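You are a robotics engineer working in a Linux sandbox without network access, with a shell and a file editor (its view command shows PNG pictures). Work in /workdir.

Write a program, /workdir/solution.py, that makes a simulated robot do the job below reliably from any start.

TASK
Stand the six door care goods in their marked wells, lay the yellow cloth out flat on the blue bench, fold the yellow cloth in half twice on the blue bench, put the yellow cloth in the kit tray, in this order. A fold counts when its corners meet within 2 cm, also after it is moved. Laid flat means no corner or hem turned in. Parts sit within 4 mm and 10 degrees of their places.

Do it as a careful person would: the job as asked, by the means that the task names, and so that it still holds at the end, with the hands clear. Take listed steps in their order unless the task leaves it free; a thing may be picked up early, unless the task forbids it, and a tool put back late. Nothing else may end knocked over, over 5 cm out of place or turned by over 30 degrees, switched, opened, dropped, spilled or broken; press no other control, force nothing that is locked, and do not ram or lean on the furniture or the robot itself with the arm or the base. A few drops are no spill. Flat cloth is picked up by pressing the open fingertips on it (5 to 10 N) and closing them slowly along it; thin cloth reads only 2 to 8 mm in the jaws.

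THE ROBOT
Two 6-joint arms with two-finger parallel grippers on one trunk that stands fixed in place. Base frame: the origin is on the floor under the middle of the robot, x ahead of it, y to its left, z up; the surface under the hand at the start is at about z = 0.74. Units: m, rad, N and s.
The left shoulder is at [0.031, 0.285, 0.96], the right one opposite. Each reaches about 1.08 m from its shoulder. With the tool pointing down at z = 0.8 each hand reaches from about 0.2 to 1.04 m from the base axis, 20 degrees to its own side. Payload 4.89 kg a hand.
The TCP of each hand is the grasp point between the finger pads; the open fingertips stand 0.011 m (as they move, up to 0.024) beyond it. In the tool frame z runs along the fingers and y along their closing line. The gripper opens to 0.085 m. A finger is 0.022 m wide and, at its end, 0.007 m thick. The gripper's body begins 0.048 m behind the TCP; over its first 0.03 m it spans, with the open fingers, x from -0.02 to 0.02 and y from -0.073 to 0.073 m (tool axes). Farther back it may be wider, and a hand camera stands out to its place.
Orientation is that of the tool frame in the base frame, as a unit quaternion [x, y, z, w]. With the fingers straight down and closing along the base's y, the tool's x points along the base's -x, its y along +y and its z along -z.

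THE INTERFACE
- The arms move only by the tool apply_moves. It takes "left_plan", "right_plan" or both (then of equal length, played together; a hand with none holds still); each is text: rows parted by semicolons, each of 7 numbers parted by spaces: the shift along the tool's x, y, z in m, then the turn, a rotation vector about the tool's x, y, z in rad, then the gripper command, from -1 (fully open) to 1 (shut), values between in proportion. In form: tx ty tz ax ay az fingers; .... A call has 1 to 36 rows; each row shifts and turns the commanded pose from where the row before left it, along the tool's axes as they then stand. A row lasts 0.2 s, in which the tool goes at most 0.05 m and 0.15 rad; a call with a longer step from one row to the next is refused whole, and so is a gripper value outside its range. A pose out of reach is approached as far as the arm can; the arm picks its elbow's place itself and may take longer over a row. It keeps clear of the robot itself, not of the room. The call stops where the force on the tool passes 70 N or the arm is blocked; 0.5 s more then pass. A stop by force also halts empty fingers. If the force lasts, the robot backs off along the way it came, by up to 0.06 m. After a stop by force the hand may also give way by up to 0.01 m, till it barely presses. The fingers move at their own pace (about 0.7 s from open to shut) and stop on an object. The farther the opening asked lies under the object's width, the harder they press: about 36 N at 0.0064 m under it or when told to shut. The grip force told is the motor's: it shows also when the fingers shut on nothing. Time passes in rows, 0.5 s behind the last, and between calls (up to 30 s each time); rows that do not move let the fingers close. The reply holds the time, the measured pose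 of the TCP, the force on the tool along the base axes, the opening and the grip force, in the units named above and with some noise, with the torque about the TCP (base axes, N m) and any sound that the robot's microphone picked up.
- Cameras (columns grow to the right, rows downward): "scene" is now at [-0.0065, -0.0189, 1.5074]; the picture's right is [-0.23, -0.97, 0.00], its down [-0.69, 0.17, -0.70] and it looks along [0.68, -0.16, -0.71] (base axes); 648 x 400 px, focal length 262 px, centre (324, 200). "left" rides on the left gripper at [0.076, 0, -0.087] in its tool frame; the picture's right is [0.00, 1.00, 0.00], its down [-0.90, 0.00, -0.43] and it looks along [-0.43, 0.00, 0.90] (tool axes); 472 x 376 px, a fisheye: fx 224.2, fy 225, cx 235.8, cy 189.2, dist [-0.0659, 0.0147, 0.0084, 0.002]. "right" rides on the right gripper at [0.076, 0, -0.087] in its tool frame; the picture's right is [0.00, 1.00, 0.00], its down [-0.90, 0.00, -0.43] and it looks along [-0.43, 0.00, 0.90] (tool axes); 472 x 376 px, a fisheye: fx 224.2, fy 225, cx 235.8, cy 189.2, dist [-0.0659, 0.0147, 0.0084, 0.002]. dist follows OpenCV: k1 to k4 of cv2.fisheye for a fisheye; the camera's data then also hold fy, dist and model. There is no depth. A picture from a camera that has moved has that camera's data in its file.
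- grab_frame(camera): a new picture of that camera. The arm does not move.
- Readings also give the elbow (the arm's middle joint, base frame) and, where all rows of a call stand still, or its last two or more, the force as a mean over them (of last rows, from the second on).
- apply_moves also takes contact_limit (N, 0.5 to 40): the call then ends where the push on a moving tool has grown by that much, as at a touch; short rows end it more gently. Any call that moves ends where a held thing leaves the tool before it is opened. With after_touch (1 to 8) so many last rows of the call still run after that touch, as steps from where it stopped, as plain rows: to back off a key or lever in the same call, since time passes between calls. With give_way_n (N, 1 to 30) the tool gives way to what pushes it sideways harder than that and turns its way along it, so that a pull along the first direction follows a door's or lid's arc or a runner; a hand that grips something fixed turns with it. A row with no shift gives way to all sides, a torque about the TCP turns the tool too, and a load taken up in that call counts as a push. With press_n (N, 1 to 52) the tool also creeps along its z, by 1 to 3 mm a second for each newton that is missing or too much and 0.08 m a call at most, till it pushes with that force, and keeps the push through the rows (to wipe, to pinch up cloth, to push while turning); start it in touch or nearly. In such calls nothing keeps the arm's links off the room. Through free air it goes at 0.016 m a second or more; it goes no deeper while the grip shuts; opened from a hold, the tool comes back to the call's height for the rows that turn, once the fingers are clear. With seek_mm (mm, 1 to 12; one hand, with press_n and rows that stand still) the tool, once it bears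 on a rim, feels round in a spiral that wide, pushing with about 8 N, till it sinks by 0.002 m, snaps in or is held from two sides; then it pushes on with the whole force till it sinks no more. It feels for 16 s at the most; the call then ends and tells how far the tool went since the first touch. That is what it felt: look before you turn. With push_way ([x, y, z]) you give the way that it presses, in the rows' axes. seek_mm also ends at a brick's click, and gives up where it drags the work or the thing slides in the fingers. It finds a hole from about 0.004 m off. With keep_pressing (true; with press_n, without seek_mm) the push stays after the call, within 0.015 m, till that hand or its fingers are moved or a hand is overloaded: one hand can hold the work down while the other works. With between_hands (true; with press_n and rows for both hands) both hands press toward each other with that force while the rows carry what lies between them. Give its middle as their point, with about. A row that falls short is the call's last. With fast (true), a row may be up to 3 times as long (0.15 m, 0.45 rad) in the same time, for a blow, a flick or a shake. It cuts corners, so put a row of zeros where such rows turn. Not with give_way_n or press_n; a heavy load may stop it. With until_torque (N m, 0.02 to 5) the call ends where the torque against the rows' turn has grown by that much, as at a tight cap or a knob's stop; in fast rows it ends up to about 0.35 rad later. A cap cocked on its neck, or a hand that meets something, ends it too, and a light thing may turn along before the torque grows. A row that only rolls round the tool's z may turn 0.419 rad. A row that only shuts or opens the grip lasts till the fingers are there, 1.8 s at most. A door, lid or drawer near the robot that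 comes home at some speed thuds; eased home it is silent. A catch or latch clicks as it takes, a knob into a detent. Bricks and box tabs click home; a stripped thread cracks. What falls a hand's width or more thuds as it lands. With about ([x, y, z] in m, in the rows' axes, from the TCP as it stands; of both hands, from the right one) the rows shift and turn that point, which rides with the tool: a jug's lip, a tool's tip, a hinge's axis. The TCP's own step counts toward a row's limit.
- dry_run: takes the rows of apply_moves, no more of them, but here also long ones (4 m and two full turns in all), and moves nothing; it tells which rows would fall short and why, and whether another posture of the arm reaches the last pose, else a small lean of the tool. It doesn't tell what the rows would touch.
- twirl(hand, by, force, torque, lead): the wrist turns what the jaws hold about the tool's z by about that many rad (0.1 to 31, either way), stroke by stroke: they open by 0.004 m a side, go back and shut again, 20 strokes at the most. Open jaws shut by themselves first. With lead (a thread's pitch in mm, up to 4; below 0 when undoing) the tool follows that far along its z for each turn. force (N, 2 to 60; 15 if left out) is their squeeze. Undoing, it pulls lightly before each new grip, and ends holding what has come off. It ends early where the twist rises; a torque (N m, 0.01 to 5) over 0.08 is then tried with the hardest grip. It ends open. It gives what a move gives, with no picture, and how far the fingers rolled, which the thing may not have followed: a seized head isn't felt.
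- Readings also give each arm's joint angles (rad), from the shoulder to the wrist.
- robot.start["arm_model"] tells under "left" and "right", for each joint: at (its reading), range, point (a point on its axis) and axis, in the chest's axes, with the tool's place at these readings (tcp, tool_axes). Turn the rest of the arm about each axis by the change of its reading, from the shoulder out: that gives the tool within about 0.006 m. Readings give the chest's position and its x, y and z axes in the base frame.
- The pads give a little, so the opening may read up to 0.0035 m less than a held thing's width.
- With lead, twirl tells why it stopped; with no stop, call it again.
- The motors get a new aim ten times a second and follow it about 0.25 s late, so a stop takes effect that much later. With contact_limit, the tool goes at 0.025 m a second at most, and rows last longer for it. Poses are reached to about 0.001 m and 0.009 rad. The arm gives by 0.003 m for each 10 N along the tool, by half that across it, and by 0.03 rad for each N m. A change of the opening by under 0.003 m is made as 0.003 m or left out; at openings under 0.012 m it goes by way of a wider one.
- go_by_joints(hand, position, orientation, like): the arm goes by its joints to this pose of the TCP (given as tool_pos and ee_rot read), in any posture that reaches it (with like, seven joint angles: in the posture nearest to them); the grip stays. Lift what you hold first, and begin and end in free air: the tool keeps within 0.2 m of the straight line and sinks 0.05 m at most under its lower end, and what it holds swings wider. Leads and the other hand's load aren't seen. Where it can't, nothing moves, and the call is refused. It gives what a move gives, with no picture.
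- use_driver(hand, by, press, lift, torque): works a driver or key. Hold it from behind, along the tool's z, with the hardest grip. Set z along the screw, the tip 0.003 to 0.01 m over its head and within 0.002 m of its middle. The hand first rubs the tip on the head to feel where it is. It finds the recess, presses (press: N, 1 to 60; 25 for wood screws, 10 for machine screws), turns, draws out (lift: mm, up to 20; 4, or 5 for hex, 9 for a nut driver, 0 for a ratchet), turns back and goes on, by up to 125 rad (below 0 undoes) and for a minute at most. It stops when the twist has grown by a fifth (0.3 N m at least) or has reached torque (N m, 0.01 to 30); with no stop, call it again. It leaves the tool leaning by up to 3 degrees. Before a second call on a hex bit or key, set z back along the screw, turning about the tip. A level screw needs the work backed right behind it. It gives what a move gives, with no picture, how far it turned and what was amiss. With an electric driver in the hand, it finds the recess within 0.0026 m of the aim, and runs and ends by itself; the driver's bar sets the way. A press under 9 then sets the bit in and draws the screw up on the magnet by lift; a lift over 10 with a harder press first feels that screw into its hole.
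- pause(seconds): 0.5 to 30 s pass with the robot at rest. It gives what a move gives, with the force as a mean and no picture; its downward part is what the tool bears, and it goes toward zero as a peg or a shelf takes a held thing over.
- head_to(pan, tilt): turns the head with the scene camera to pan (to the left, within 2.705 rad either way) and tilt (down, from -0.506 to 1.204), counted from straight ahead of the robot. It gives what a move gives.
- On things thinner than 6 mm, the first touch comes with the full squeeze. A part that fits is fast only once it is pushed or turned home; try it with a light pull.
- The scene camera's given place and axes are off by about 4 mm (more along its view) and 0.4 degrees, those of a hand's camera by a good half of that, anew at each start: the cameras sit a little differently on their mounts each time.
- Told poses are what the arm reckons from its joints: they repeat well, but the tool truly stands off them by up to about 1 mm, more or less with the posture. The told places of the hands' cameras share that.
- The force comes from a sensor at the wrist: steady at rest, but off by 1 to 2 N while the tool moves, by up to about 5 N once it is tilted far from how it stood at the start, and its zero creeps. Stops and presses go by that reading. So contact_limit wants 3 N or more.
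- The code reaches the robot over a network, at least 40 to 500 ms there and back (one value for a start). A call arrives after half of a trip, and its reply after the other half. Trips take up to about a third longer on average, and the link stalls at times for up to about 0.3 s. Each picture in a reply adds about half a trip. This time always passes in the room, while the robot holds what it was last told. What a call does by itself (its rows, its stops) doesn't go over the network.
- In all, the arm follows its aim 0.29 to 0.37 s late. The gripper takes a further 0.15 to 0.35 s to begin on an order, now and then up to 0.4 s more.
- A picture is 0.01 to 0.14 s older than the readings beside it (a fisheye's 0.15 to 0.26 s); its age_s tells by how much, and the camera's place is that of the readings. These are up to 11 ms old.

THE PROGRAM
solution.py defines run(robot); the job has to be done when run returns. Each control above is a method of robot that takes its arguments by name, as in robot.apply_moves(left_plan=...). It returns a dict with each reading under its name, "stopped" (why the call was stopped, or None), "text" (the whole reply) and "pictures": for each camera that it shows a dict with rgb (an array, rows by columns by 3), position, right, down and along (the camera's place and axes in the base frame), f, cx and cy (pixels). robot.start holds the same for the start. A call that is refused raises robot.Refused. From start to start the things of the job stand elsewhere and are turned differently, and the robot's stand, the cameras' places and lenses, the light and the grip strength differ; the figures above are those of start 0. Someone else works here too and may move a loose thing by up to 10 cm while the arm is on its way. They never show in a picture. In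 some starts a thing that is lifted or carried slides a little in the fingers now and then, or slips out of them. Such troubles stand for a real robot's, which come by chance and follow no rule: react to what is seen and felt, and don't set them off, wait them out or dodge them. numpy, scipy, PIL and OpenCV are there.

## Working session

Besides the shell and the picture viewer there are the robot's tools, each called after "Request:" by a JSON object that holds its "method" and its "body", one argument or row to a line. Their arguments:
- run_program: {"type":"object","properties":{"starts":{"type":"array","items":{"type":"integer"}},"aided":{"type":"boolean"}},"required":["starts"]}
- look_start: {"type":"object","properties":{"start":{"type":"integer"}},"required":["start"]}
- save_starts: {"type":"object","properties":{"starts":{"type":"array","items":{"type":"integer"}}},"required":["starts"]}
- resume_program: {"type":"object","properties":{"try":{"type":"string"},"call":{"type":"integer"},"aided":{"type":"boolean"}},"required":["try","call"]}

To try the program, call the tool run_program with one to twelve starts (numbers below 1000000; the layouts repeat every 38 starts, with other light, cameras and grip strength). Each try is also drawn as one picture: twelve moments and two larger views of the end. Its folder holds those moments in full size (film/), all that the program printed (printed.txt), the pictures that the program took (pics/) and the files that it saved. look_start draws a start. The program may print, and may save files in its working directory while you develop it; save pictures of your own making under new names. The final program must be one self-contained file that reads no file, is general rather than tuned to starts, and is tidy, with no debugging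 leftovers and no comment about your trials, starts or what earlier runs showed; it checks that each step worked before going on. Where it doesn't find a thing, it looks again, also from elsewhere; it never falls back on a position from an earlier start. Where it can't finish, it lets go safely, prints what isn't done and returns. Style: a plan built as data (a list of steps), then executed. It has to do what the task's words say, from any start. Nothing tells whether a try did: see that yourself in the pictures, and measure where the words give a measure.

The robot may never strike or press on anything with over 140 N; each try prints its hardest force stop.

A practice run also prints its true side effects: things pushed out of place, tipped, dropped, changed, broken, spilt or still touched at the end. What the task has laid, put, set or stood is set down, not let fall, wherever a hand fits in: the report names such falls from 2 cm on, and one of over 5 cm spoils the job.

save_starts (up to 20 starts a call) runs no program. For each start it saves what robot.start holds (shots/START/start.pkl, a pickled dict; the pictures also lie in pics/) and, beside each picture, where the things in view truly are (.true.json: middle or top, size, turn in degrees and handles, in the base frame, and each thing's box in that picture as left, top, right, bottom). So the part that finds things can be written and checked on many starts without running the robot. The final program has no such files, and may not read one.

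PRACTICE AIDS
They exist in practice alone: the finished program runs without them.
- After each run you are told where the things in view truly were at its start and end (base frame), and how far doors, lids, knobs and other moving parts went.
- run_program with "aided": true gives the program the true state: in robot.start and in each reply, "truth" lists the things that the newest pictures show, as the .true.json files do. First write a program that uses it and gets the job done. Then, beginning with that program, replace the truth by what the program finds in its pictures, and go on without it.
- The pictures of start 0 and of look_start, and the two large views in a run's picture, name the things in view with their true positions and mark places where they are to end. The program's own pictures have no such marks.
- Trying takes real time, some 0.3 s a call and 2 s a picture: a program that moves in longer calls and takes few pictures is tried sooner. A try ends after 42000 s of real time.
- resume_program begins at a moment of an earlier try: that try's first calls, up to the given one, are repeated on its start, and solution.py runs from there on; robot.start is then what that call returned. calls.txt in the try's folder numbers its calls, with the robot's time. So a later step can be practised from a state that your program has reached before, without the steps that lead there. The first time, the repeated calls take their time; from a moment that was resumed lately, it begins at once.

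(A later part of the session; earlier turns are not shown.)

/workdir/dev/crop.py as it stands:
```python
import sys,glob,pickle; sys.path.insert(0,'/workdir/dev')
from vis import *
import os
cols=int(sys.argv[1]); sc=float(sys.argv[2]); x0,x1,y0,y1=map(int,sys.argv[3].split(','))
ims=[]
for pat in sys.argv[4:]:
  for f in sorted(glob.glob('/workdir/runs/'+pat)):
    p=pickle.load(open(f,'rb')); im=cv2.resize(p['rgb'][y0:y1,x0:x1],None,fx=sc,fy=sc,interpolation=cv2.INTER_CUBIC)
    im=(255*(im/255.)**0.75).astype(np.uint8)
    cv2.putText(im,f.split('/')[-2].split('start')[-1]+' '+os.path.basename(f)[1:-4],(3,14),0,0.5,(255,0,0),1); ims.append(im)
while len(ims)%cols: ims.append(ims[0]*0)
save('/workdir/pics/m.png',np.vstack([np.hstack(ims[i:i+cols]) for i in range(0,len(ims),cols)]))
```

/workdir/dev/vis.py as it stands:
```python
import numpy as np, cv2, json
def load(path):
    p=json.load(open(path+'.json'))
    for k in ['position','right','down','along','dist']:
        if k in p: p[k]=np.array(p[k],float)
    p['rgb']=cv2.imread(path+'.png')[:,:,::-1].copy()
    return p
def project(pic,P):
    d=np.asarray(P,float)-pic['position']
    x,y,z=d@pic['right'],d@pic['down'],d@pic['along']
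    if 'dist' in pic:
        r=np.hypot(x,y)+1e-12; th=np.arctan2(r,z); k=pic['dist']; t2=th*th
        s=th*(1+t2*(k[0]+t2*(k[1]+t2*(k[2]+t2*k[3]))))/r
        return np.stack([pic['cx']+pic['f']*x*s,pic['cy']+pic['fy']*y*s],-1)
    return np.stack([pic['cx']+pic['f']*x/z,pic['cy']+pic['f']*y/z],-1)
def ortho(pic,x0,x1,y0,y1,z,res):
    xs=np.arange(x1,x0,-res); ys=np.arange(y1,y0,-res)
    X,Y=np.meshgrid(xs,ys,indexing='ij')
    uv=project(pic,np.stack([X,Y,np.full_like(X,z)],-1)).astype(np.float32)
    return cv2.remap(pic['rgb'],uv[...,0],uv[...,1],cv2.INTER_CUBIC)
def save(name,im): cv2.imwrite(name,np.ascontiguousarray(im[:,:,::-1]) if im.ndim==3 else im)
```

View /workdir/pics/m.png

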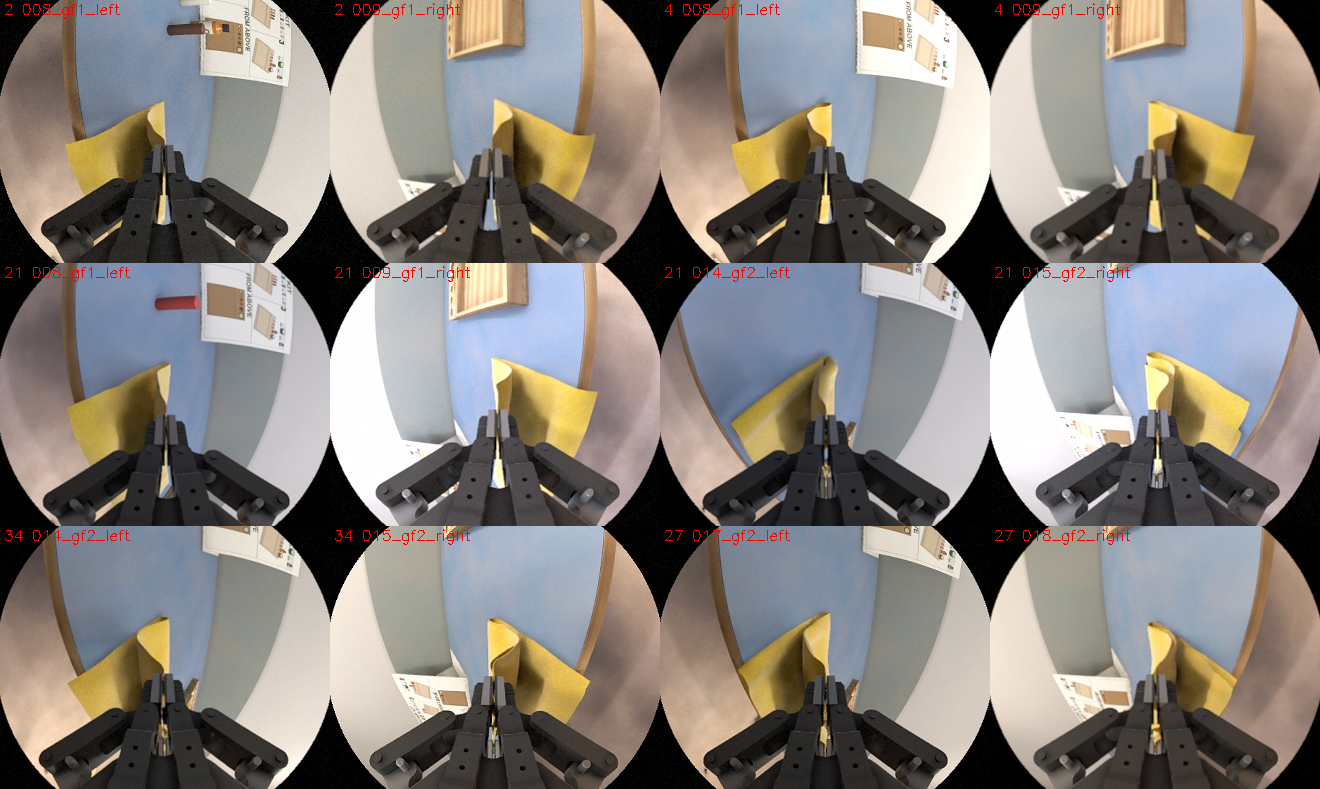

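```bash
cd /workdir; for s in 21 27 34; do echo "-- $s"; awk '/== fold1t/,0' runs/018_start$s/log.txt | grep -E "CLOTH|BELOW|OUTL" | uniq | sed -E 's/CLOTH //; s/0\././g; s/, /,/g; s/OUTLINE.*corners/   seen/' | cut -c1-130; done; grep -h -A1 "w=0.01[34]" runs/018_start*/log.txt | grep -E "l \[0.56" | grep -v "w=0.01[34]" | sed -E 's/.*l \[.*w=([0-9.]+).* r \[.*w=([0-9.]+).*/\1,\2/; s/0\.00//g' | tr '\n' ' '
python3 dev/crop.py 4 1.0 70,400,0,280 '018_start4/*_fold1_*' '018_start27/*_fold1_*' '018_start21/*_fold1_*' '018_start34/*_fold1_*' '018_start21/*_fold2*' '018_start34/*_fold2_*' '018_start27/*_fold2_*' '018_start34/*_end_*' '018_start27/*_end_*' '018_start21/*_fold1t_*' '018_start27/*_fold1t_*'
```

```text
-- 21
fold1t [[.582,-.125,.741],[.869,-.12,.742],[.871,-.133,.741],[.579,-.128,.739]] .755 .51
   seen [[.576,.018],[.872,.02],[.868,-.131],[.576,-.131]]
gbit [[.584,-.125,.75],[.869,-.12,.742],[.871,-.133,.741],[.581,-.128,.751]] .755 .51
gf2 [[.654,-.158,.8],[.597,-.147,.744],[.604,-.176,.742],[.649,-.162,.802]] .803 .29
BELOW [ .5975 -.0197] [ .6061 -.1749]
fold2 [[.617,-.165,.743],[.597,-.147,.741],[.604,-.177,.741],[.61,-.168,.742]] .764 .27
   seen [[.597,-.018],[.747,-.014],[.753,-.167],[.595,-.177]]
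fold2p [[.603,-.165,.743],[.584,-.147,.741],[.591,-.177,.741],[.596,-.169,.742]] .764 .27
   seen [[.583,-.018],[.733,-.013],[.739,-.167],[.58,-.177]]
fold2p [[.597,-.166,.743],[.577,-.148,.741],[.584,-.178,.741],[.59,-.17,.742]] .765 .27
   seen [[.574,-.019],[.724,-.012],[.732,-.166],[.575,-.178]]
gfail [[.597,-.166,.747],[.578,-.147,.747],[.589,-.177,.751],[.591,-.169,.749]] .765 .27
-- 27
fold1t [[.576,-.119,.741],[.865,-.125,.741],[.861,-.121,.743],[.573,-.116,.755]] .755 .51
   seen [[.569,.019],[.867,.021],[.868,-.131],[.573,-.131]]
gbit [[.577,-.127,.754],[.863,-.121,.741],[.859,-.117,.743],[.57,-.11,.757]] .758 .51
gf2 [[.616,-.16,.805],[.58,-.149,.745],[.582,-.157,.741],[.61,-.143,.808]] .808 .26
gf2 [[.616,-.16,.805],[.58,-.149,.745],[.582,-.157,.741],[.611,-.143,.808]] .808 .26
BELOW [ .5825 -.0106] [ .5823 -.1577]
fold2 [[.581,-.158,.741],[.58,-.15,.743],[.582,-.157,.74],[.576,-.146,.746]] .759 .26
   seen [[.578,-.009],[.731,-.008],[.731,-.155],[.577,-.16]]
gbit [[.583,-.158,.752],[.584,-.15,.751],[.587,-.157,.75],[.577,-.145,.755]] .759 .26
end [[.694,-.405,.747],[.691,-.396,.748],[.693,-.403,.747],[.693,-.399,.751]] .763 .27
   seen [[.692,-.26],[.838,-.26],[.838,-.402],[.697,-.408]]
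-- 34
fold1t [[.58,-.13,.741],[.869,-.122,.743],[.876,-.13,.741],[.58,-.131,.74]] .752 .52
   seen [[.579,.02],[.879,.02],[.877,-.128],[.579,-.13]]
gbit [[.582,-.13,.752],[.869,-.122,.743],[.876,-.13,.741],[.582,-.13,.751]] .755 .51
gf2 [[.622,-.165,.802],[.573,-.163,.74],[.571,-.168,.741],[.621,-.165,.802]] .805 .26
BELOW [ .6015 -.0179] [ .5703 -.1644]
fold2 [[.579,-.168,.741],[.567,-.157,.723],[.563,-.161,.724],[.578,-.167,.739]] .756 .27
   seen [[.578,-.013],[.732,-.033],[.719,-.181],[.564,-.167]]
gbit [[.576,-.168,.753],[.581,-.145,.749],[.558,-.157,.76],[.575,-.166,.753]] .76 .27
end [[.7,-.411,.75],[.681,-.389,.746],[.67,-.394,.76],[.698,-.409,.749]] .766 .29
   seen [[.697,-.258],[.852,-.288],[.824,-.431],[.67,-.405]]
15,19 16,16 16,16 19,16 15,15 15,15 15,00 16,16 16,16 20,20 20,16 14,14 14,14 25,22 22,22 16,16 17,17 17,17 21,21 21,21 17,17 17,17 20,17 17,00 15,15 15,15 15,15 00,15 15,15 15,15 15,15 00,15 14,14 14,14 14,14 00,14 
```

View /workdir/pics/m.png

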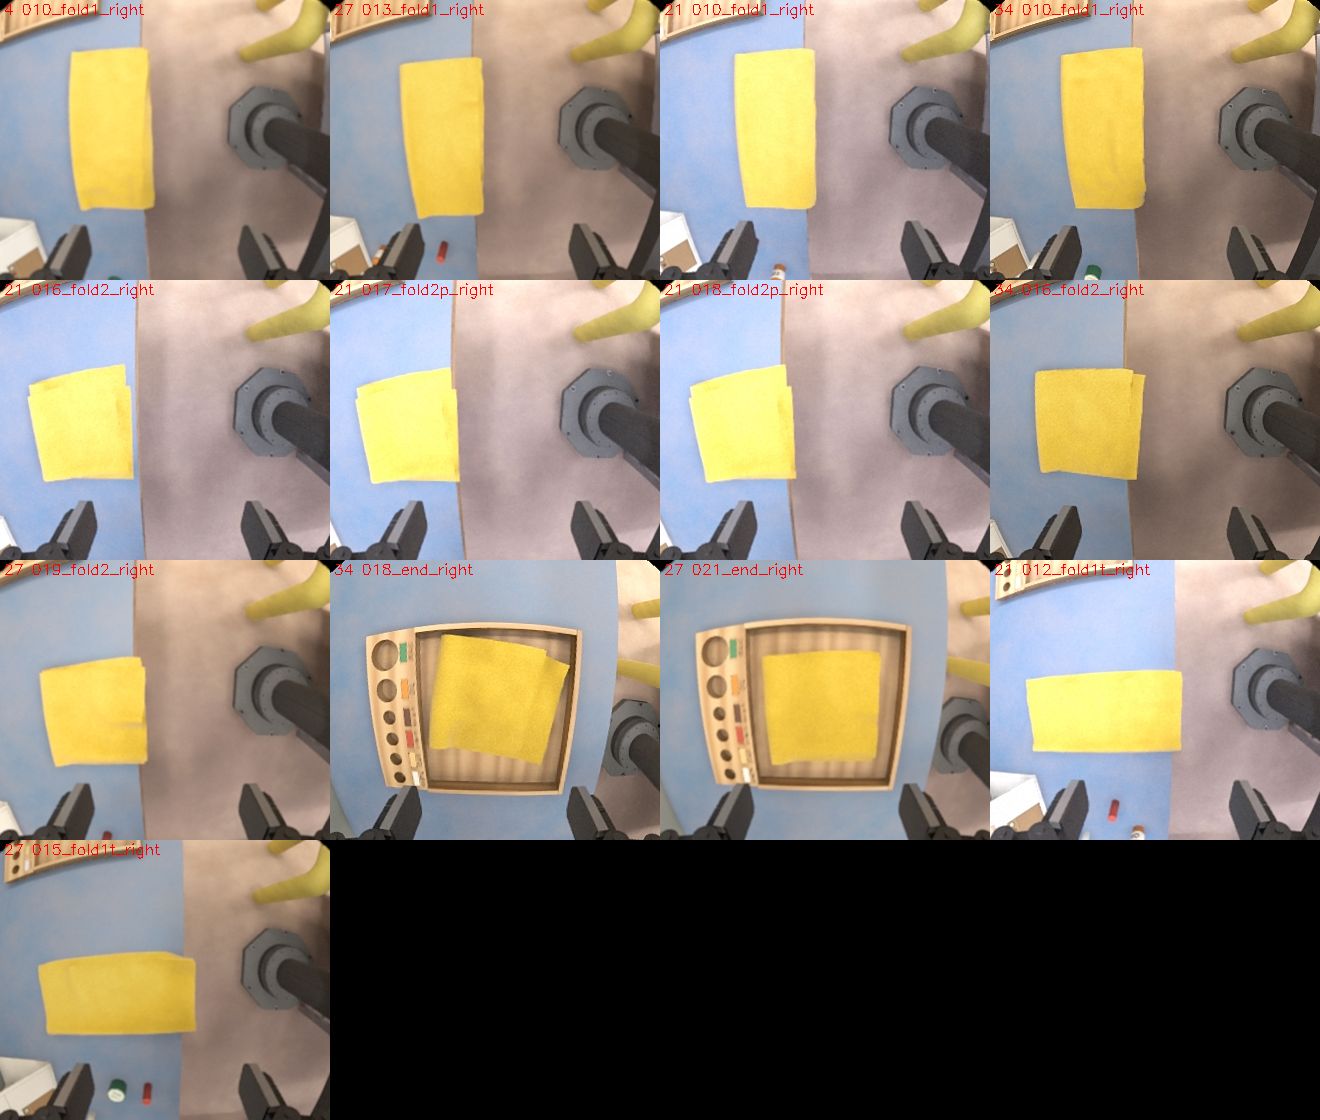

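```bash
cd /workdir && ls
```

```text
dev
pics
runs
shots
solution.py
src
start0
summ.py
```

```bash
cd /workdir && cat src/a_view.py src/b_rig.py
```

```text
"""Packs the door care kit: six goods into their wells, then the cloth, spread, folded twice and laid in the tray."""
import cv2
import numpy as np
from scipy import ndimage, optimize
from scipy.spatial.transform import Rotation as Rot

HANDS = ("left", "right")
SIDE = {"left": 1, "right": -1}
X, Y, Z = np.eye(3)
OPEN = 0.085
BENCH = 0.74
BENCH_COLOUR = np.array([115.0, 135.0, 170.0])


class Trouble(Exception):
    """A step did not do what it should."""


def unit(v):
    return np.asarray(v, float) / np.linalg.norm(v)


def at(xy, z=0.0):
    return np.array([xy[0], xy[1], z], float)


def across(v):
    """The level direction a quarter turn to the left of v."""
    return np.array([-v[1], v[0]])


def heading(angle):
    return np.array([np.cos(angle), np.sin(angle)])


class View:
    """A picture with its camera's geometry, its colours balanced on the blue bench."""

    def __init__(self, pic):
        self.rgb = np.ascontiguousarray(pic["rgb"][..., :3]).astype(np.float32)
        self.origin = np.array(pic["position"], float)
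        self.axes = np.array([pic["right"], pic["down"], pic["along"]], float)
        self.focal = np.array([pic["f"], pic.get("fy", pic["f"])], float)
        self.centre = np.array([pic["cx"], pic["cy"]], float)
        self.dist = None if pic.get("dist") is None else np.array(pic["dist"], float)
        bench = self.sample(grid(0.62, 1.06, -0.62, 0.46, BENCH, 0.005)).reshape(-1, 3)
        bench = bench[(bench[:, 2] > 1.08 * bench[:, 0]) & (bench[:, 2] > 60)]
        if len(bench) > 50:
            self.rgb *= np.float32(BENCH_COLOUR / np.median(bench, 0))

    def pixels(self, points):
        q = (np.asarray(points, float) - self.origin) @ self.axes.T
        if self.dist is None:
            return self.centre + self.focal * q[..., :2] / np.maximum(q[..., 2:], 1e-6)
        r = np.linalg.norm(q[..., :2], axis=-1, keepdims=True) + 1e-12
        angle = np.arctan2(r, q[..., 2:])
        return self.centre + self.focal * q[..., :2] / r * angle * np.polyval([*self.dist[::-1], 1], angle ** 2)

    def sample(self, points, image=None):
        """The picture's colours at an array of points (two or more leading axes)."""
        uv = self.pixels(points).astype(np.float32)
        flat = uv.reshape(len(uv), -1, 2)
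        found = cv2.remap(self.rgb if image is None else image, flat[..., 0], flat[..., 1], cv2.INTER_LINEAR)
        return found.reshape(uv.shape[:-1] + found.shape[2:])


def grid(x0, x1, y0, y1, z, step):
    gx, gy = np.meshgrid(np.arange(x0, x1, step), np.arange(y0, y1, step), indexing="ij")
    return np.stack([gx, gy, np.full_like(gx, z)], -1)


def upright(yaw=0.0):
    """Fingers straight down; at yaw 0 they close along y and the camera is on the robot's side."""
    return Rot.from_euler("z", yaw).as_matrix() @ np.diag([-1.0, 1.0, -1.0])


def attitude(R):
    """An orientation as tilt about x and y and yaw; between two of these the wrist never passes its stop."""
    axis = np.cross(-Z, R[:, 2])
    tilt = axis / np.sinc(np.arctan2(np.linalg.norm(axis), -R[2, 2]) / np.pi)
    camera = Rot.from_rotvec(-tilt).apply(R[:, 0])
    return np.array([*tilt[:2], np.arctan2(-camera[1], -camera[0])])


def orientation(tilt_x, tilt_y, yaw):
    return Rot.from_rotvec([tilt_x, tilt_y, 0]).as_matrix() @ upright(yaw)


def tip_reach(gap):
    """How far the fingertips stand beyond the TCP at this opening."""
    return 0.011 + 0.013 * (1 - (gap / OPEN) ** 2.2)


def spare_reach(hand, p, R):
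    """How much farther the arm could stretch in this pose."""
    wrist = np.asarray(p, float) - 0.242 * R[:, 2] - [0.06, 0.42 * SIDE[hand], 0.96]
    pan = np.arctan2(wrist[1], wrist[0]) + SIDE[hand] * np.arcsin(min(1.0, 0.134 / np.hypot(*wrist[:2])))
    normal = at(across(heading(pan)))
    wrist = wrist - 0.1 * unit(np.cross(R[:, 2], normal))
    return 0.8165 - np.linalg.norm(wrist - normal * (wrist @ normal))


class Rig:
    """Moves the hands through poses given in the base frame."""

    def __init__(self, robot):
        self.robot = robot
        self.now = robot.start
        self.aim = {h: self.pose(h) for h in HANDS}
        self.gap = {h: OPEN for h in HANDS}

    def pose(self, hand):
        return np.array(self.now[hand + "_tool_pos"], float), Rot.from_quat(self.now[hand + "_ee_rot"]).as_matrix()

    def width(self, hand):
        return self.now[hand + "_grip_width"]

    def look(self, camera):
        return View(self.robot.grab_frame(camera=camera)["pictures"][camera])

    def move(self, ways, speed=0.22, rows=1, **options):
        """ways: for each hand its stations (position, orientation, opening); None keeps a value."""
        last = {h: (*self.aim[h], self.gap[h]) for h in ways}
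        tracks = {h: [] for h in ways}
        for leg in zip(*ways.values()):
            goals = {h: [old if new is None else new for old, new in zip(last[h], (*station, None, None, None))]
                     for h, station in zip(ways, leg)}
            turns = {h: attitude(goals[h][1]) - attitude(last[h][1]) for h in ways}
            count = int(np.ceil(max([rows] + [(np.hypot(*turn[:2]) + abs(turn[2])) / 0.145 for turn in turns.values()]
                                    + [np.linalg.norm(goals[h][0] - last[h][0]) / (0.2 * speed) for h in ways]) - 1e-6))
            for h in ways:
                (p0, R0, g0), (p1, R1, g1) = last[h], goals[h]
                tracks[h] += [(p0 + (p1 - p0) * s, orientation(*attitude(R0) + turns[h] * s), g0 + (g1 - g0) * s)
                              for s in np.arange(1, count + 1) / count]
                last[h] = (np.array(p1, float), R1, g1)
        total = len(next(iter(tracks.values())))
        for first in range(0, total, 35):
            part = {h: track[first:first + 35] for h, track in tracks.items()}
            if not self.play({h: track + track[-1:] * (not options) for h, track in part.items()}, options):
                return False
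        return True

    def play(self, tracks, options):
        """Runs one call. False where it ended at a touch that was asked for; any other stop is trouble."""
        plans = {}
        for h, track in tracks.items():
            (p0, R0), rows = self.aim[h], []
            for p, R, gap in track:
                row = [*(R0.T @ (p - p0)), *Rot.from_matrix(R0.T @ R).as_rotvec(), np.clip(1 - 2 * gap / OPEN, -1, 1)]
                rows.append(" ".join(f"{v:.6f}" for v in row))
                p0, R0 = p, R
            plans[h + "_plan"] = ";".join(rows)
        try:
            self.now = self.robot.apply_moves(**plans, **options)
        except self.robot.Refused as refusal:
            raise Trouble(f"a move was refused: {refusal}")
        for h, track in tracks.items():
            self.aim[h], self.gap[h] = self.pose(h), track[-1][2]
        stopped, off = self.now["stopped"], max(np.linalg.norm(self.aim[h][0] - tracks[h][-1][0]) for h in tracks)
        if stopped and "contact_limit" in options:
            return False
        if stopped or (off > 0.015 and "press_n" not in options):
            raise Trouble(stopped or "a hand fell short of its aim")
        return True

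    def hold_still(self, hands, rows, gap=None, **options):
        self.move({h: [(None, None, gap)] for h in hands}, rows=rows, **options)

    def set_gap(self, hands, gap):
        try:
            self.move({h: [(None, None, gap), ()] for h in hands})
        except Trouble:
            self.move({h: [(None, None, gap), ()] for h in hands})
```

```bash
cd /workdir && cat src/d_cloth.py
```

```text
CLOTH_SIDE = 0.292
LANE = -0.09
FRONT = 0.59
OVERHANG = 0.016
BITE = 0.011
SIDEWAYS = 1.15


class Outline:
    """The cloth's silhouette on a level plane."""
    STEP = 0.001

    def __init__(self, view, z, window=(0.53, 1.09, -0.66, 0.40)):
        points = grid(*window, z, self.STEP)
        r, g, b = np.moveaxis(cv2.GaussianBlur(view.sample(points), (0, 0), 1.0), -1, 0)
        core = ndimage.binary_opening((2 * g - r - b > 0.17 * g + 4) & (r > 1.25 * b), iterations=2)
        labels, count = ndimage.label(ndimage.binary_closing(core, iterations=4))
        if not count:
            raise Trouble("the cloth is not in view")
        core = labels == 1 + np.argmax(np.bincount(labels.ravel())[1:])
        inner, outer = ndimage.binary_erosion(core, iterations=3), ~ndimage.binary_dilation(core, iterations=8)
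        tint = (r + g) / 2 - b
        halfway = sum(tint[tuple(ndimage.distance_transform_edt(~zone, return_distances=False, return_indices=True))]
                      for zone in (inner, outer)) / 2
        mask = ndimage.binary_fill_holes(ndimage.binary_dilation(inner, iterations=8, mask=tint > halfway))
        self.inside = points[mask][:, :2]
        if len(self.inside) < 300:
            raise Trouble("the cloth is not in view")
        self.area = len(self.inside) * self.STEP ** 2 / CLOTH_SIDE ** 2
        self.middle = self.inside.mean(0)
        rim = max(cv2.findContours(mask.astype(np.uint8), cv2.RETR_EXTERNAL, cv2.CHAIN_APPROX_NONE)[0], key=len)[:, 0]
        self.rim = points[rim[:, 1], rim[:, 0], :2]
        self.fit_sides()

    def fit_sides(self):
        """Corners run near left, far left, far right, near right; side k goes from corner k to the next."""
        self.tips = np.array([self.rim[np.argmax(self.rim @ way)] for way in ((-1, 1), (1, 1), (1, -1), (-1, -1))])
        lines, self.waves = [], []
        for k in range(4):
            a, b = self.tips[k], self.tips[(k + 1) % 4]
            along = (self.rim - a) @ (b - a) / max((b - a) @ (b - a), 1e-9)
            out = across(unit(b - a + 1e-9))
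            edge = self.rim[(abs(along - 0.5) < 0.42) & ((self.rim - self.middle) @ out > 0)]
            edge = edge if len(edge) > 5 else np.array([a, b])
            line = cv2.fitLine(np.float32(edge * 1000), cv2.DIST_HUBER, 2, 0.01, 0.01).ravel().astype(float)
            normal = across(line[:2])
            lines.append((normal, normal @ line[2:] / 1000))
            self.waves.append(np.abs(edge @ normal - lines[-1][1]).max())
        self.corners = np.array([np.linalg.lstsq([lines[k - 1][0], lines[k][0]], [lines[k - 1][1], lines[k][1]], rcond=None)[0]
                                 for k in range(4)])
        self.lengths = np.linalg.norm(np.roll(self.corners, -1, 0) - self.corners, axis=1)
        self.blunt = np.array([np.linalg.norm(self.rim - c, axis=1).min() for c in self.corners])

    def lies_flat(self):
        return self.area > 0.985 and self.lengths.min() > CLOTH_SIDE - 0.008 and self.blunt.max() < 0.011

    def near_corners(self):
        """Left and right; a sharp corner is placed by its sides, a ragged one by its tip."""
        return [self.corners[k] if np.linalg.norm(self.corners[k] - self.tips[k]) < 0.006 else self.tips[k] for k in (0, 3)]

    def near_lobes(self):
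        """The two tips of a heap's end that faces the robot, the left one first."""
        end = self.inside[self.inside[:, 0] < self.inside[:, 0].min() + 0.06].mean(0)
        way = unit(end - self.middle - 0.01 * X[:2])
        rim = self.rim[self.rim @ way > (self.rim @ way).max() - 0.05]
        return [rim[np.argmax(rim @ (way - s * across(way)))] for s in (1, -1)], way


def check_grip(rig):
    if min(rig.width(h) for h in HANDS) < 0.0006:
        raise Trouble("a hand has no cloth")


class Pair:
    """Both hands side by side. xy is the middle between the fingertips, span runs from there to the left ones.

    height counts from the bench, lean points the fingers ahead, splay leans each wrist away from the other,
    turn swings the whole pair to the left, and alike puts both cameras on the left instead of outside.
    """

    def __init__(self, rig, left, right, **state):
        self.rig = rig
        span = (np.asarray(left) - right) / 2
        self.state = dict(xy=np.asarray(left) - span, span=span, height=0.13, lean=0.0, splay=(0.0, 0.0),
                          turn=0.0, alike=False, gap=0.0) | state

    @staticmethod
    def pose(hand, xy, span, height, lean, splay, turn, alike, gap):
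        line = at(heading(np.clip(np.arctan2(span[1], span[0]), 1.15, np.pi - 1.15) + turn))
        out = SIDE[hand] * line
        tilt = Rot.from_rotvec(-lean * line) * Rot.from_rotvec(np.cross(Z, out) * splay[hand == "right"])
        camera = line if alike else out
        R = tilt.as_matrix() @ np.column_stack([camera, np.cross(camera, Z), -Z])
        tips = at(xy, BENCH + height) + SIDE[hand] * Rot.from_euler("z", turn).apply(at(span))
        return tips - R[:, 2] * tip_reach(gap), R, gap

    def go(self, *stations, **options):
        ways = {h: [] for h in HANDS}
        for station in stations:
            self.state.update(station)
            for h in HANDS:
                ways[h].append(self.pose(h, **self.state))
        return self.rig.move(ways, **options)

    def follow(self, y, *stations, **options):
        """Stations given as (x, height, lean)."""
        self.go(*[dict(xy=(x, y), height=height, lean=lean) for x, height, lean in stations], **options)

    def set_gap(self, gap):
        self.rig.set_gap(HANDS, gap)
        self.state["gap"] = gap

    def squared(self, slack=0.001):
        """The span that the hands have now, turned along y."""
        left, right = (p + R[:, 2] * tip_reach(0) for p, R in (self.rig.pose(h) for h in HANDS))
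        return Y[:2] * (np.linalg.norm((left - right)[:2]) / 2 - slack)

    def pinch(self):
        """Presses the open fingertips on the cloth and closes them slowly."""
        self.go(dict(height=0.05), dict(height=0.01))
        self.rig.hold_still(HANDS, 4, press_n=7)
        self.rig.hold_still(HANDS, 4, gap=0.0, press_n=7)
        self.state["gap"] = 0.0
        for hand in HANDS:
            if self.rig.now[hand + "_grasp_force"] < 12:
                self.rig.set_gap([hand], self.rig.width(hand) + 0.004)
                self.rig.set_gap([hand], 0.0)
        check_grip(self.rig)

    def drag(self, left, right):
        """Presses the shut fingertips on the cloth and slides them to these places."""
        self.go(dict(gap=0.0), dict(height=0.03))
        self.go(dict(height=0.002), speed=0.1)
        self.rig.hold_still(HANDS, 3, press_n=4)
        self.rig.move({h: [(self.rig.aim[h][0] + at(goal - self.state["xy"] - SIDE[h] * self.state["span"]),)]
                       for h, goal in zip(HANDS, (left, right))}, speed=0.06, press_n=4)
        self.go(dict(xy=(left + right) / 2, span=(left - right) / 2, height=0.05))

    def scoop(self):
        """Lifts the hem that overhangs the bench with the lower fingers and shuts the jaws on it."""
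        y, face = self.state["xy"][1], FRONT - 0.0025 - 0.011 * np.sin(max(self.state["splay"]))

        def lower_tip(back, height, gap=0.048):
            return dict(xy=(face - back + gap / 2 * np.cos(SIDEWAYS), y), height=height + gap / 2 * np.sin(SIDEWAYS),
                        gap=gap, lean=SIDEWAYS)

        self.go(dict(xy=(FRONT - 0.03, y), height=0.13, lean=0.5, gap=0.048), lower_tip(0.04, 0.05), lower_tip(0.04, -0.021))
        for sweep in (0.0035, 0.007, 0.009):
            self.go(lower_tip(0.02, -0.021), lower_tip(0, -0.021), speed=0.1)
            self.go(lower_tip(0, -0.012), lower_tip(sweep, 0.004), speed=0.05)
            self.go(lower_tip(sweep, 0.004, 0.014), rows=6)
            self.set_gap(0.0)
            if max(self.rig.width(h) for h in HANDS) < 0.0065 or sweep > 0.008:
                break
            self.set_gap(0.048)
        check_grip(self.rig)

    def stretch(self):
        """Pulls the held edge taut."""
        self.go(dict(span=(CLOTH_SIDE / 2 + 0.04) * Y[:2]), contact_limit=3)
        check_grip(self.rig)
        span = self.squared(0.003)
        self.state.update(span=span, splay=(0, 0) if span[1] > 0.1 else (0.25, 0.25))

    def let_go(self, gap=0.012, distance=0.05):
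        """Opens a little and draws the fingers off the cloth."""
        self.set_gap(max(gap, *(self.rig.width(h) + 0.008 for h in HANDS)))
        self.rig.move({h: [(self.rig.aim[h][0] - distance * self.rig.aim[h][1][:, 2],)] for h in HANDS}, speed=0.12)
        self.set_gap(0.04)
        self.rig.move({h: [(self.rig.aim[h][0] + 0.05 * Z,)] for h in HANDS})

    def part(self, xy):
        self.go(dict(xy=xy, height=0.18, span=0.14 * Y[:2], lean=0.0, splay=(0, 0), turn=0.0))


def survey(rig, z=BENCH + 0.001, xy=(0.76, LANE), height=0.29):
    rig.move({"left": [(np.array([0.60, 0.18, 0.96]), upright(-np.pi / 2), 0.05)],
              "right": [(at(xy, BENCH + height), upright(np.pi / 2), OPEN)]})
    cloth = Outline(rig.look("right"), z)
    if DEV: show(cloth)
    return cloth


OVER_THE_EDGE = (0.565, 0.33, 0), (0.565, 0.20, 0), (0.70, 0.08, 0)


def open_heap(rig, cloth):
    """Pinches the heap's two nearest tips, pulls them apart and draws the cloth over the bench's front edge."""
    tips, way = cloth.near_lobes()
    spots = [tip - 0.02 * unit(way - 0.5 * s * across(way)) for tip, s in zip(tips, (1, -1))]
    pair = Pair(rig, *spots, splay=(0.35, 0.35), gap=0.045)
    span = pair.state["span"]
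    pair.go(dict(span=span + 0.07 * Y[:2]), dict(span=span))
    pair.pinch()
    pair.go(dict(height=0.08), dict(xy=(0.72, LANE), height=0.33, span=pair.squared()))
    pair.stretch()
    pair.follow(LANE, *OVER_THE_EDGE, (0.87, 0.04, 0.15), (0.87, 0.02, 0.15), speed=0.2)
    pair.let_go(0.03)


def take_near_edge(rig, left, right, inset=0.015, alike=False):
    """Takes the edge that overhangs the bench by its ends, given by their y."""
    splay = 0.2 if left - right - 2 * inset < 0.17 else 0.0
    pair = Pair(rig, (FRONT, left - inset), (FRONT, right + inset), splay=(splay, splay), alike=alike)
    pair.scoop()
    if DEV: DEV("gbit")
    return pair


def fetch_near_edge(rig, cloth):
    """Drags a single layer's near edge out over the bench's front edge and takes it there."""
    left, right = cloth.near_corners()
    length, line = np.linalg.norm(left - right), unit(left - right)
    spare = np.clip(CLOTH_SIDE - 0.01 - length, 0, 0.03) * (length > 0.2)
    inward = -across(line) * (OVERHANG + 0.014)
    splay = 0.25 * (length < 0.21)
    pair = Pair(rig, left + inward - (0.018 + spare) * line, right + inward + (0.018 + spare) * line, splay=(splay, splay))
    middle = np.array([FRONT + 0.016, np.clip(pair.state["xy"][1], LANE - 0.015, LANE + 0.015)])
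    span = np.linalg.norm(pair.state["span"]) * Y[:2]
    pair.drag(middle + span, middle - span)
    if DEV: DEV("gdrag")
    return take_near_edge(rig, middle[1] + length / 2, middle[1] - length / 2, 0.015 + spare)


def hang(pair, y):
    pair.follow(y, (0.60, 0.09, 0.9), (0.70, 0.33, 0.0))
    check_grip(pair.rig)


def draw_out(rig, cloth):
    """Hangs the cloth by its near corners and draws it back on to the bench over the front edge."""
    pair = fetch_near_edge(rig, cloth)
    hang(pair, LANE)
    if pair.state["span"][1] < CLOTH_SIDE / 2 - 0.018:
        pair.stretch()
    pair.follow(LANE, *OVER_THE_EDGE, (0.855, 0.07, 0.0), (0.875, 0.03, 0.05), speed=0.18)
    check_grip(rig)
    pair.set_gap(max(0.016, *(rig.width(h) + 0.008 for h in HANDS)))
    pair.follow(LANE, (0.908, 0.018, 0.25), speed=0.08)
    pair.go(dict(gap=0.04, height=0.04), dict(xy=(0.86, LANE), height=0.12))


def fold_over(pair, y, hem):
    """Draws the hanging cloth on to the bench till its lower hem is at x = hem, then lays the held hem back on that one."""
    rig, half = pair.rig, pair.state["span"][1] + 0.015
    hang(pair, y)
    pair.follow(y, *OVER_THE_EDGE, (hem + 0.2, 0.055, 0), speed=0.18)
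    pair.follow(y, (hem + CLOTH_SIDE - BITE - 0.013, 0.05, 0), speed=0.1)
    pair.follow(y, (hem + 0.216, 0.10, 0.2), (hem + 0.146, 0.12, 0.45), (hem + 0.05, 0.06, 1.05), speed=0.12)
    check_grip(rig)
    left, right = (Outline(rig.look(h), BENCH, (hem - 0.03, hem + 0.08, y + s * half - 0.05, y + s * half + 0.05)).corners[k]
                   for h, s, k in zip(HANDS, (1, -1), (0, 3)))
    if DEV: print("BELOW", left, right)
    line = unit(left - right)
    goal = (left + right) / 2 - BITE * across(line)
    pair.go(dict(xy=goal + [0.015, 0], height=0.03, lean=1.1, span=line * pair.state["span"][1]), dict(xy=goal, height=0.016), speed=0.08)
    pair.let_go()
    pair.part((0.6, y))


def first_fold(rig, cloth):
    fold_over(fetch_near_edge(rig, cloth), LANE, FRONT - OVERHANG)


def turn_lengthwise(rig, cloth):
    """Lifts the once folded cloth by its paired corners and lays it down with a short side over the front edge."""
    left, right = cloth.corners[[0, 3], 1]
    pair = take_near_edge(rig, left, right, 0.018, alike=True)
    x, y = FRONT - OVERHANG + (left - right) / 2, LANE - 0.015
    pair.follow(pair.state["xy"][1], (0.60, 0.07, 0.9), (0.68, 0.19, 0.3), speed=0.18)
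    pair.go(*[dict(xy=(x, y + 0.05 * k), turn=k * np.pi / 6) for k in (1, 2, 3)])
    check_grip(rig)
    pair.go(*[dict(xy=(x, y + back), height=height, lean=lean)
              for back, height, lean in ((0.15, 0.14, 0.3), (0.11, 0.115, 0.4), (0.05, 0.065, 0.5), (0, 0.018, 0.65))], speed=0.12)
    check_grip(rig)
    pair.let_go(0.014)
    pair.go(dict(height=0.18, lean=0.3), dict(xy=(0.68, LANE), turn=0.0, lean=0.0))


def second_fold(rig, cloth, hem):
    pair = take_near_edge(rig, *cloth.corners[[0, 3], 1])
    fold_over(pair, LANE, hem)


def push_to_front(rig, cloth):
    """Pushes the folded cloth by its far edge until the near edge stands out over the bench's front edge."""
    far = cloth.corners[1:3]
    spot, yaw = far.mean(0) + 0.011 * X[:2], np.arctan2(*(far[1] - far[0]) * [1, -1])
    start, low = spot + 0.018 * X[:2], BENCH + tip_reach(OPEN) + 0.001
    for _ in range(4):
        left, right = cloth.corners[[0, 3]]
        short = (left[0] + right[0]) / 2 - (FRONT - OVERHANG)
        if short < 0.004:
            break
        rig.move({"right": [(at(start, low + 0.06), upright(yaw), OPEN)]})
        rig.move({"right": [(at(start, low),)]}, speed=0.1)
        spot, yaw = spot - short * X[:2], yaw + np.arctan2(*(left - right))
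        rig.move({"right": [(at(spot, low), upright(yaw))]}, speed=0.04)
        rig.move({"right": [(at(spot + 0.02 * X[:2], low + 0.004),), (at(spot + 0.02 * X[:2], low + 0.07),)]})
        cloth = survey(rig, BENCH + 0.002, (0.53, cloth.middle[1]), 0.2)
    return cloth


def stow(rig, cloth, bay):
    pair = take_near_edge(rig, *cloth.corners[[0, 3], 1], 0.018)
    y = pair.state["xy"][1]
    pair.go(dict(xy=(0.60, y), height=0.07, lean=0.9), dict(xy=(0.68, y), height=0.2, lean=0.6, splay=(0.38, 0.02)), speed=0.15)
    x, y = bay
    pair.follow(y, (x + 0.02, 0.2, 0.6), (x + 0.08, 0.18, 0.6), speed=0.15)
    pair.follow(y, (x + 0.08, 0.155, 0.6), (x + 0.04, 0.115, 0.6), (x - 0.028, 0.05, 0.6), (x - 0.06, 0.022, 0.6), speed=0.13)
    check_grip(rig)
    pair.let_go(0.018, 0.06)
    pair.go(dict(xy=(0.66, -0.2), height=0.18, span=0.12 * Y[:2], lean=0.3, splay=(0.1, 0)))


def put_cloth_down(rig):
    """After a mishap: a cloth that hangs is drawn out on to the bench, one that lies is let go."""
    tips = [p + R[:, 2] * tip_reach(rig.gap[h]) for h in HANDS for p, R in [rig.pose(h)]]
    pair = Pair(rig, tips[0][:2], tips[1][:2], splay=(0.3, 0.3))
    if any(rig.gap[h] == 0 and rig.width(h) > 0.0006 and tip[2] > BENCH + 0.08 for h, tip in zip(HANDS, tips)):
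        pair.go(dict(xy=(0.70, LANE), height=0.33, span=np.clip(pair.squared(), 0, 0.14)))
        pair.follow(LANE, *OVER_THE_EDGE, (0.87, 0.02, 0.15))
    pair.let_go(0.03)
```

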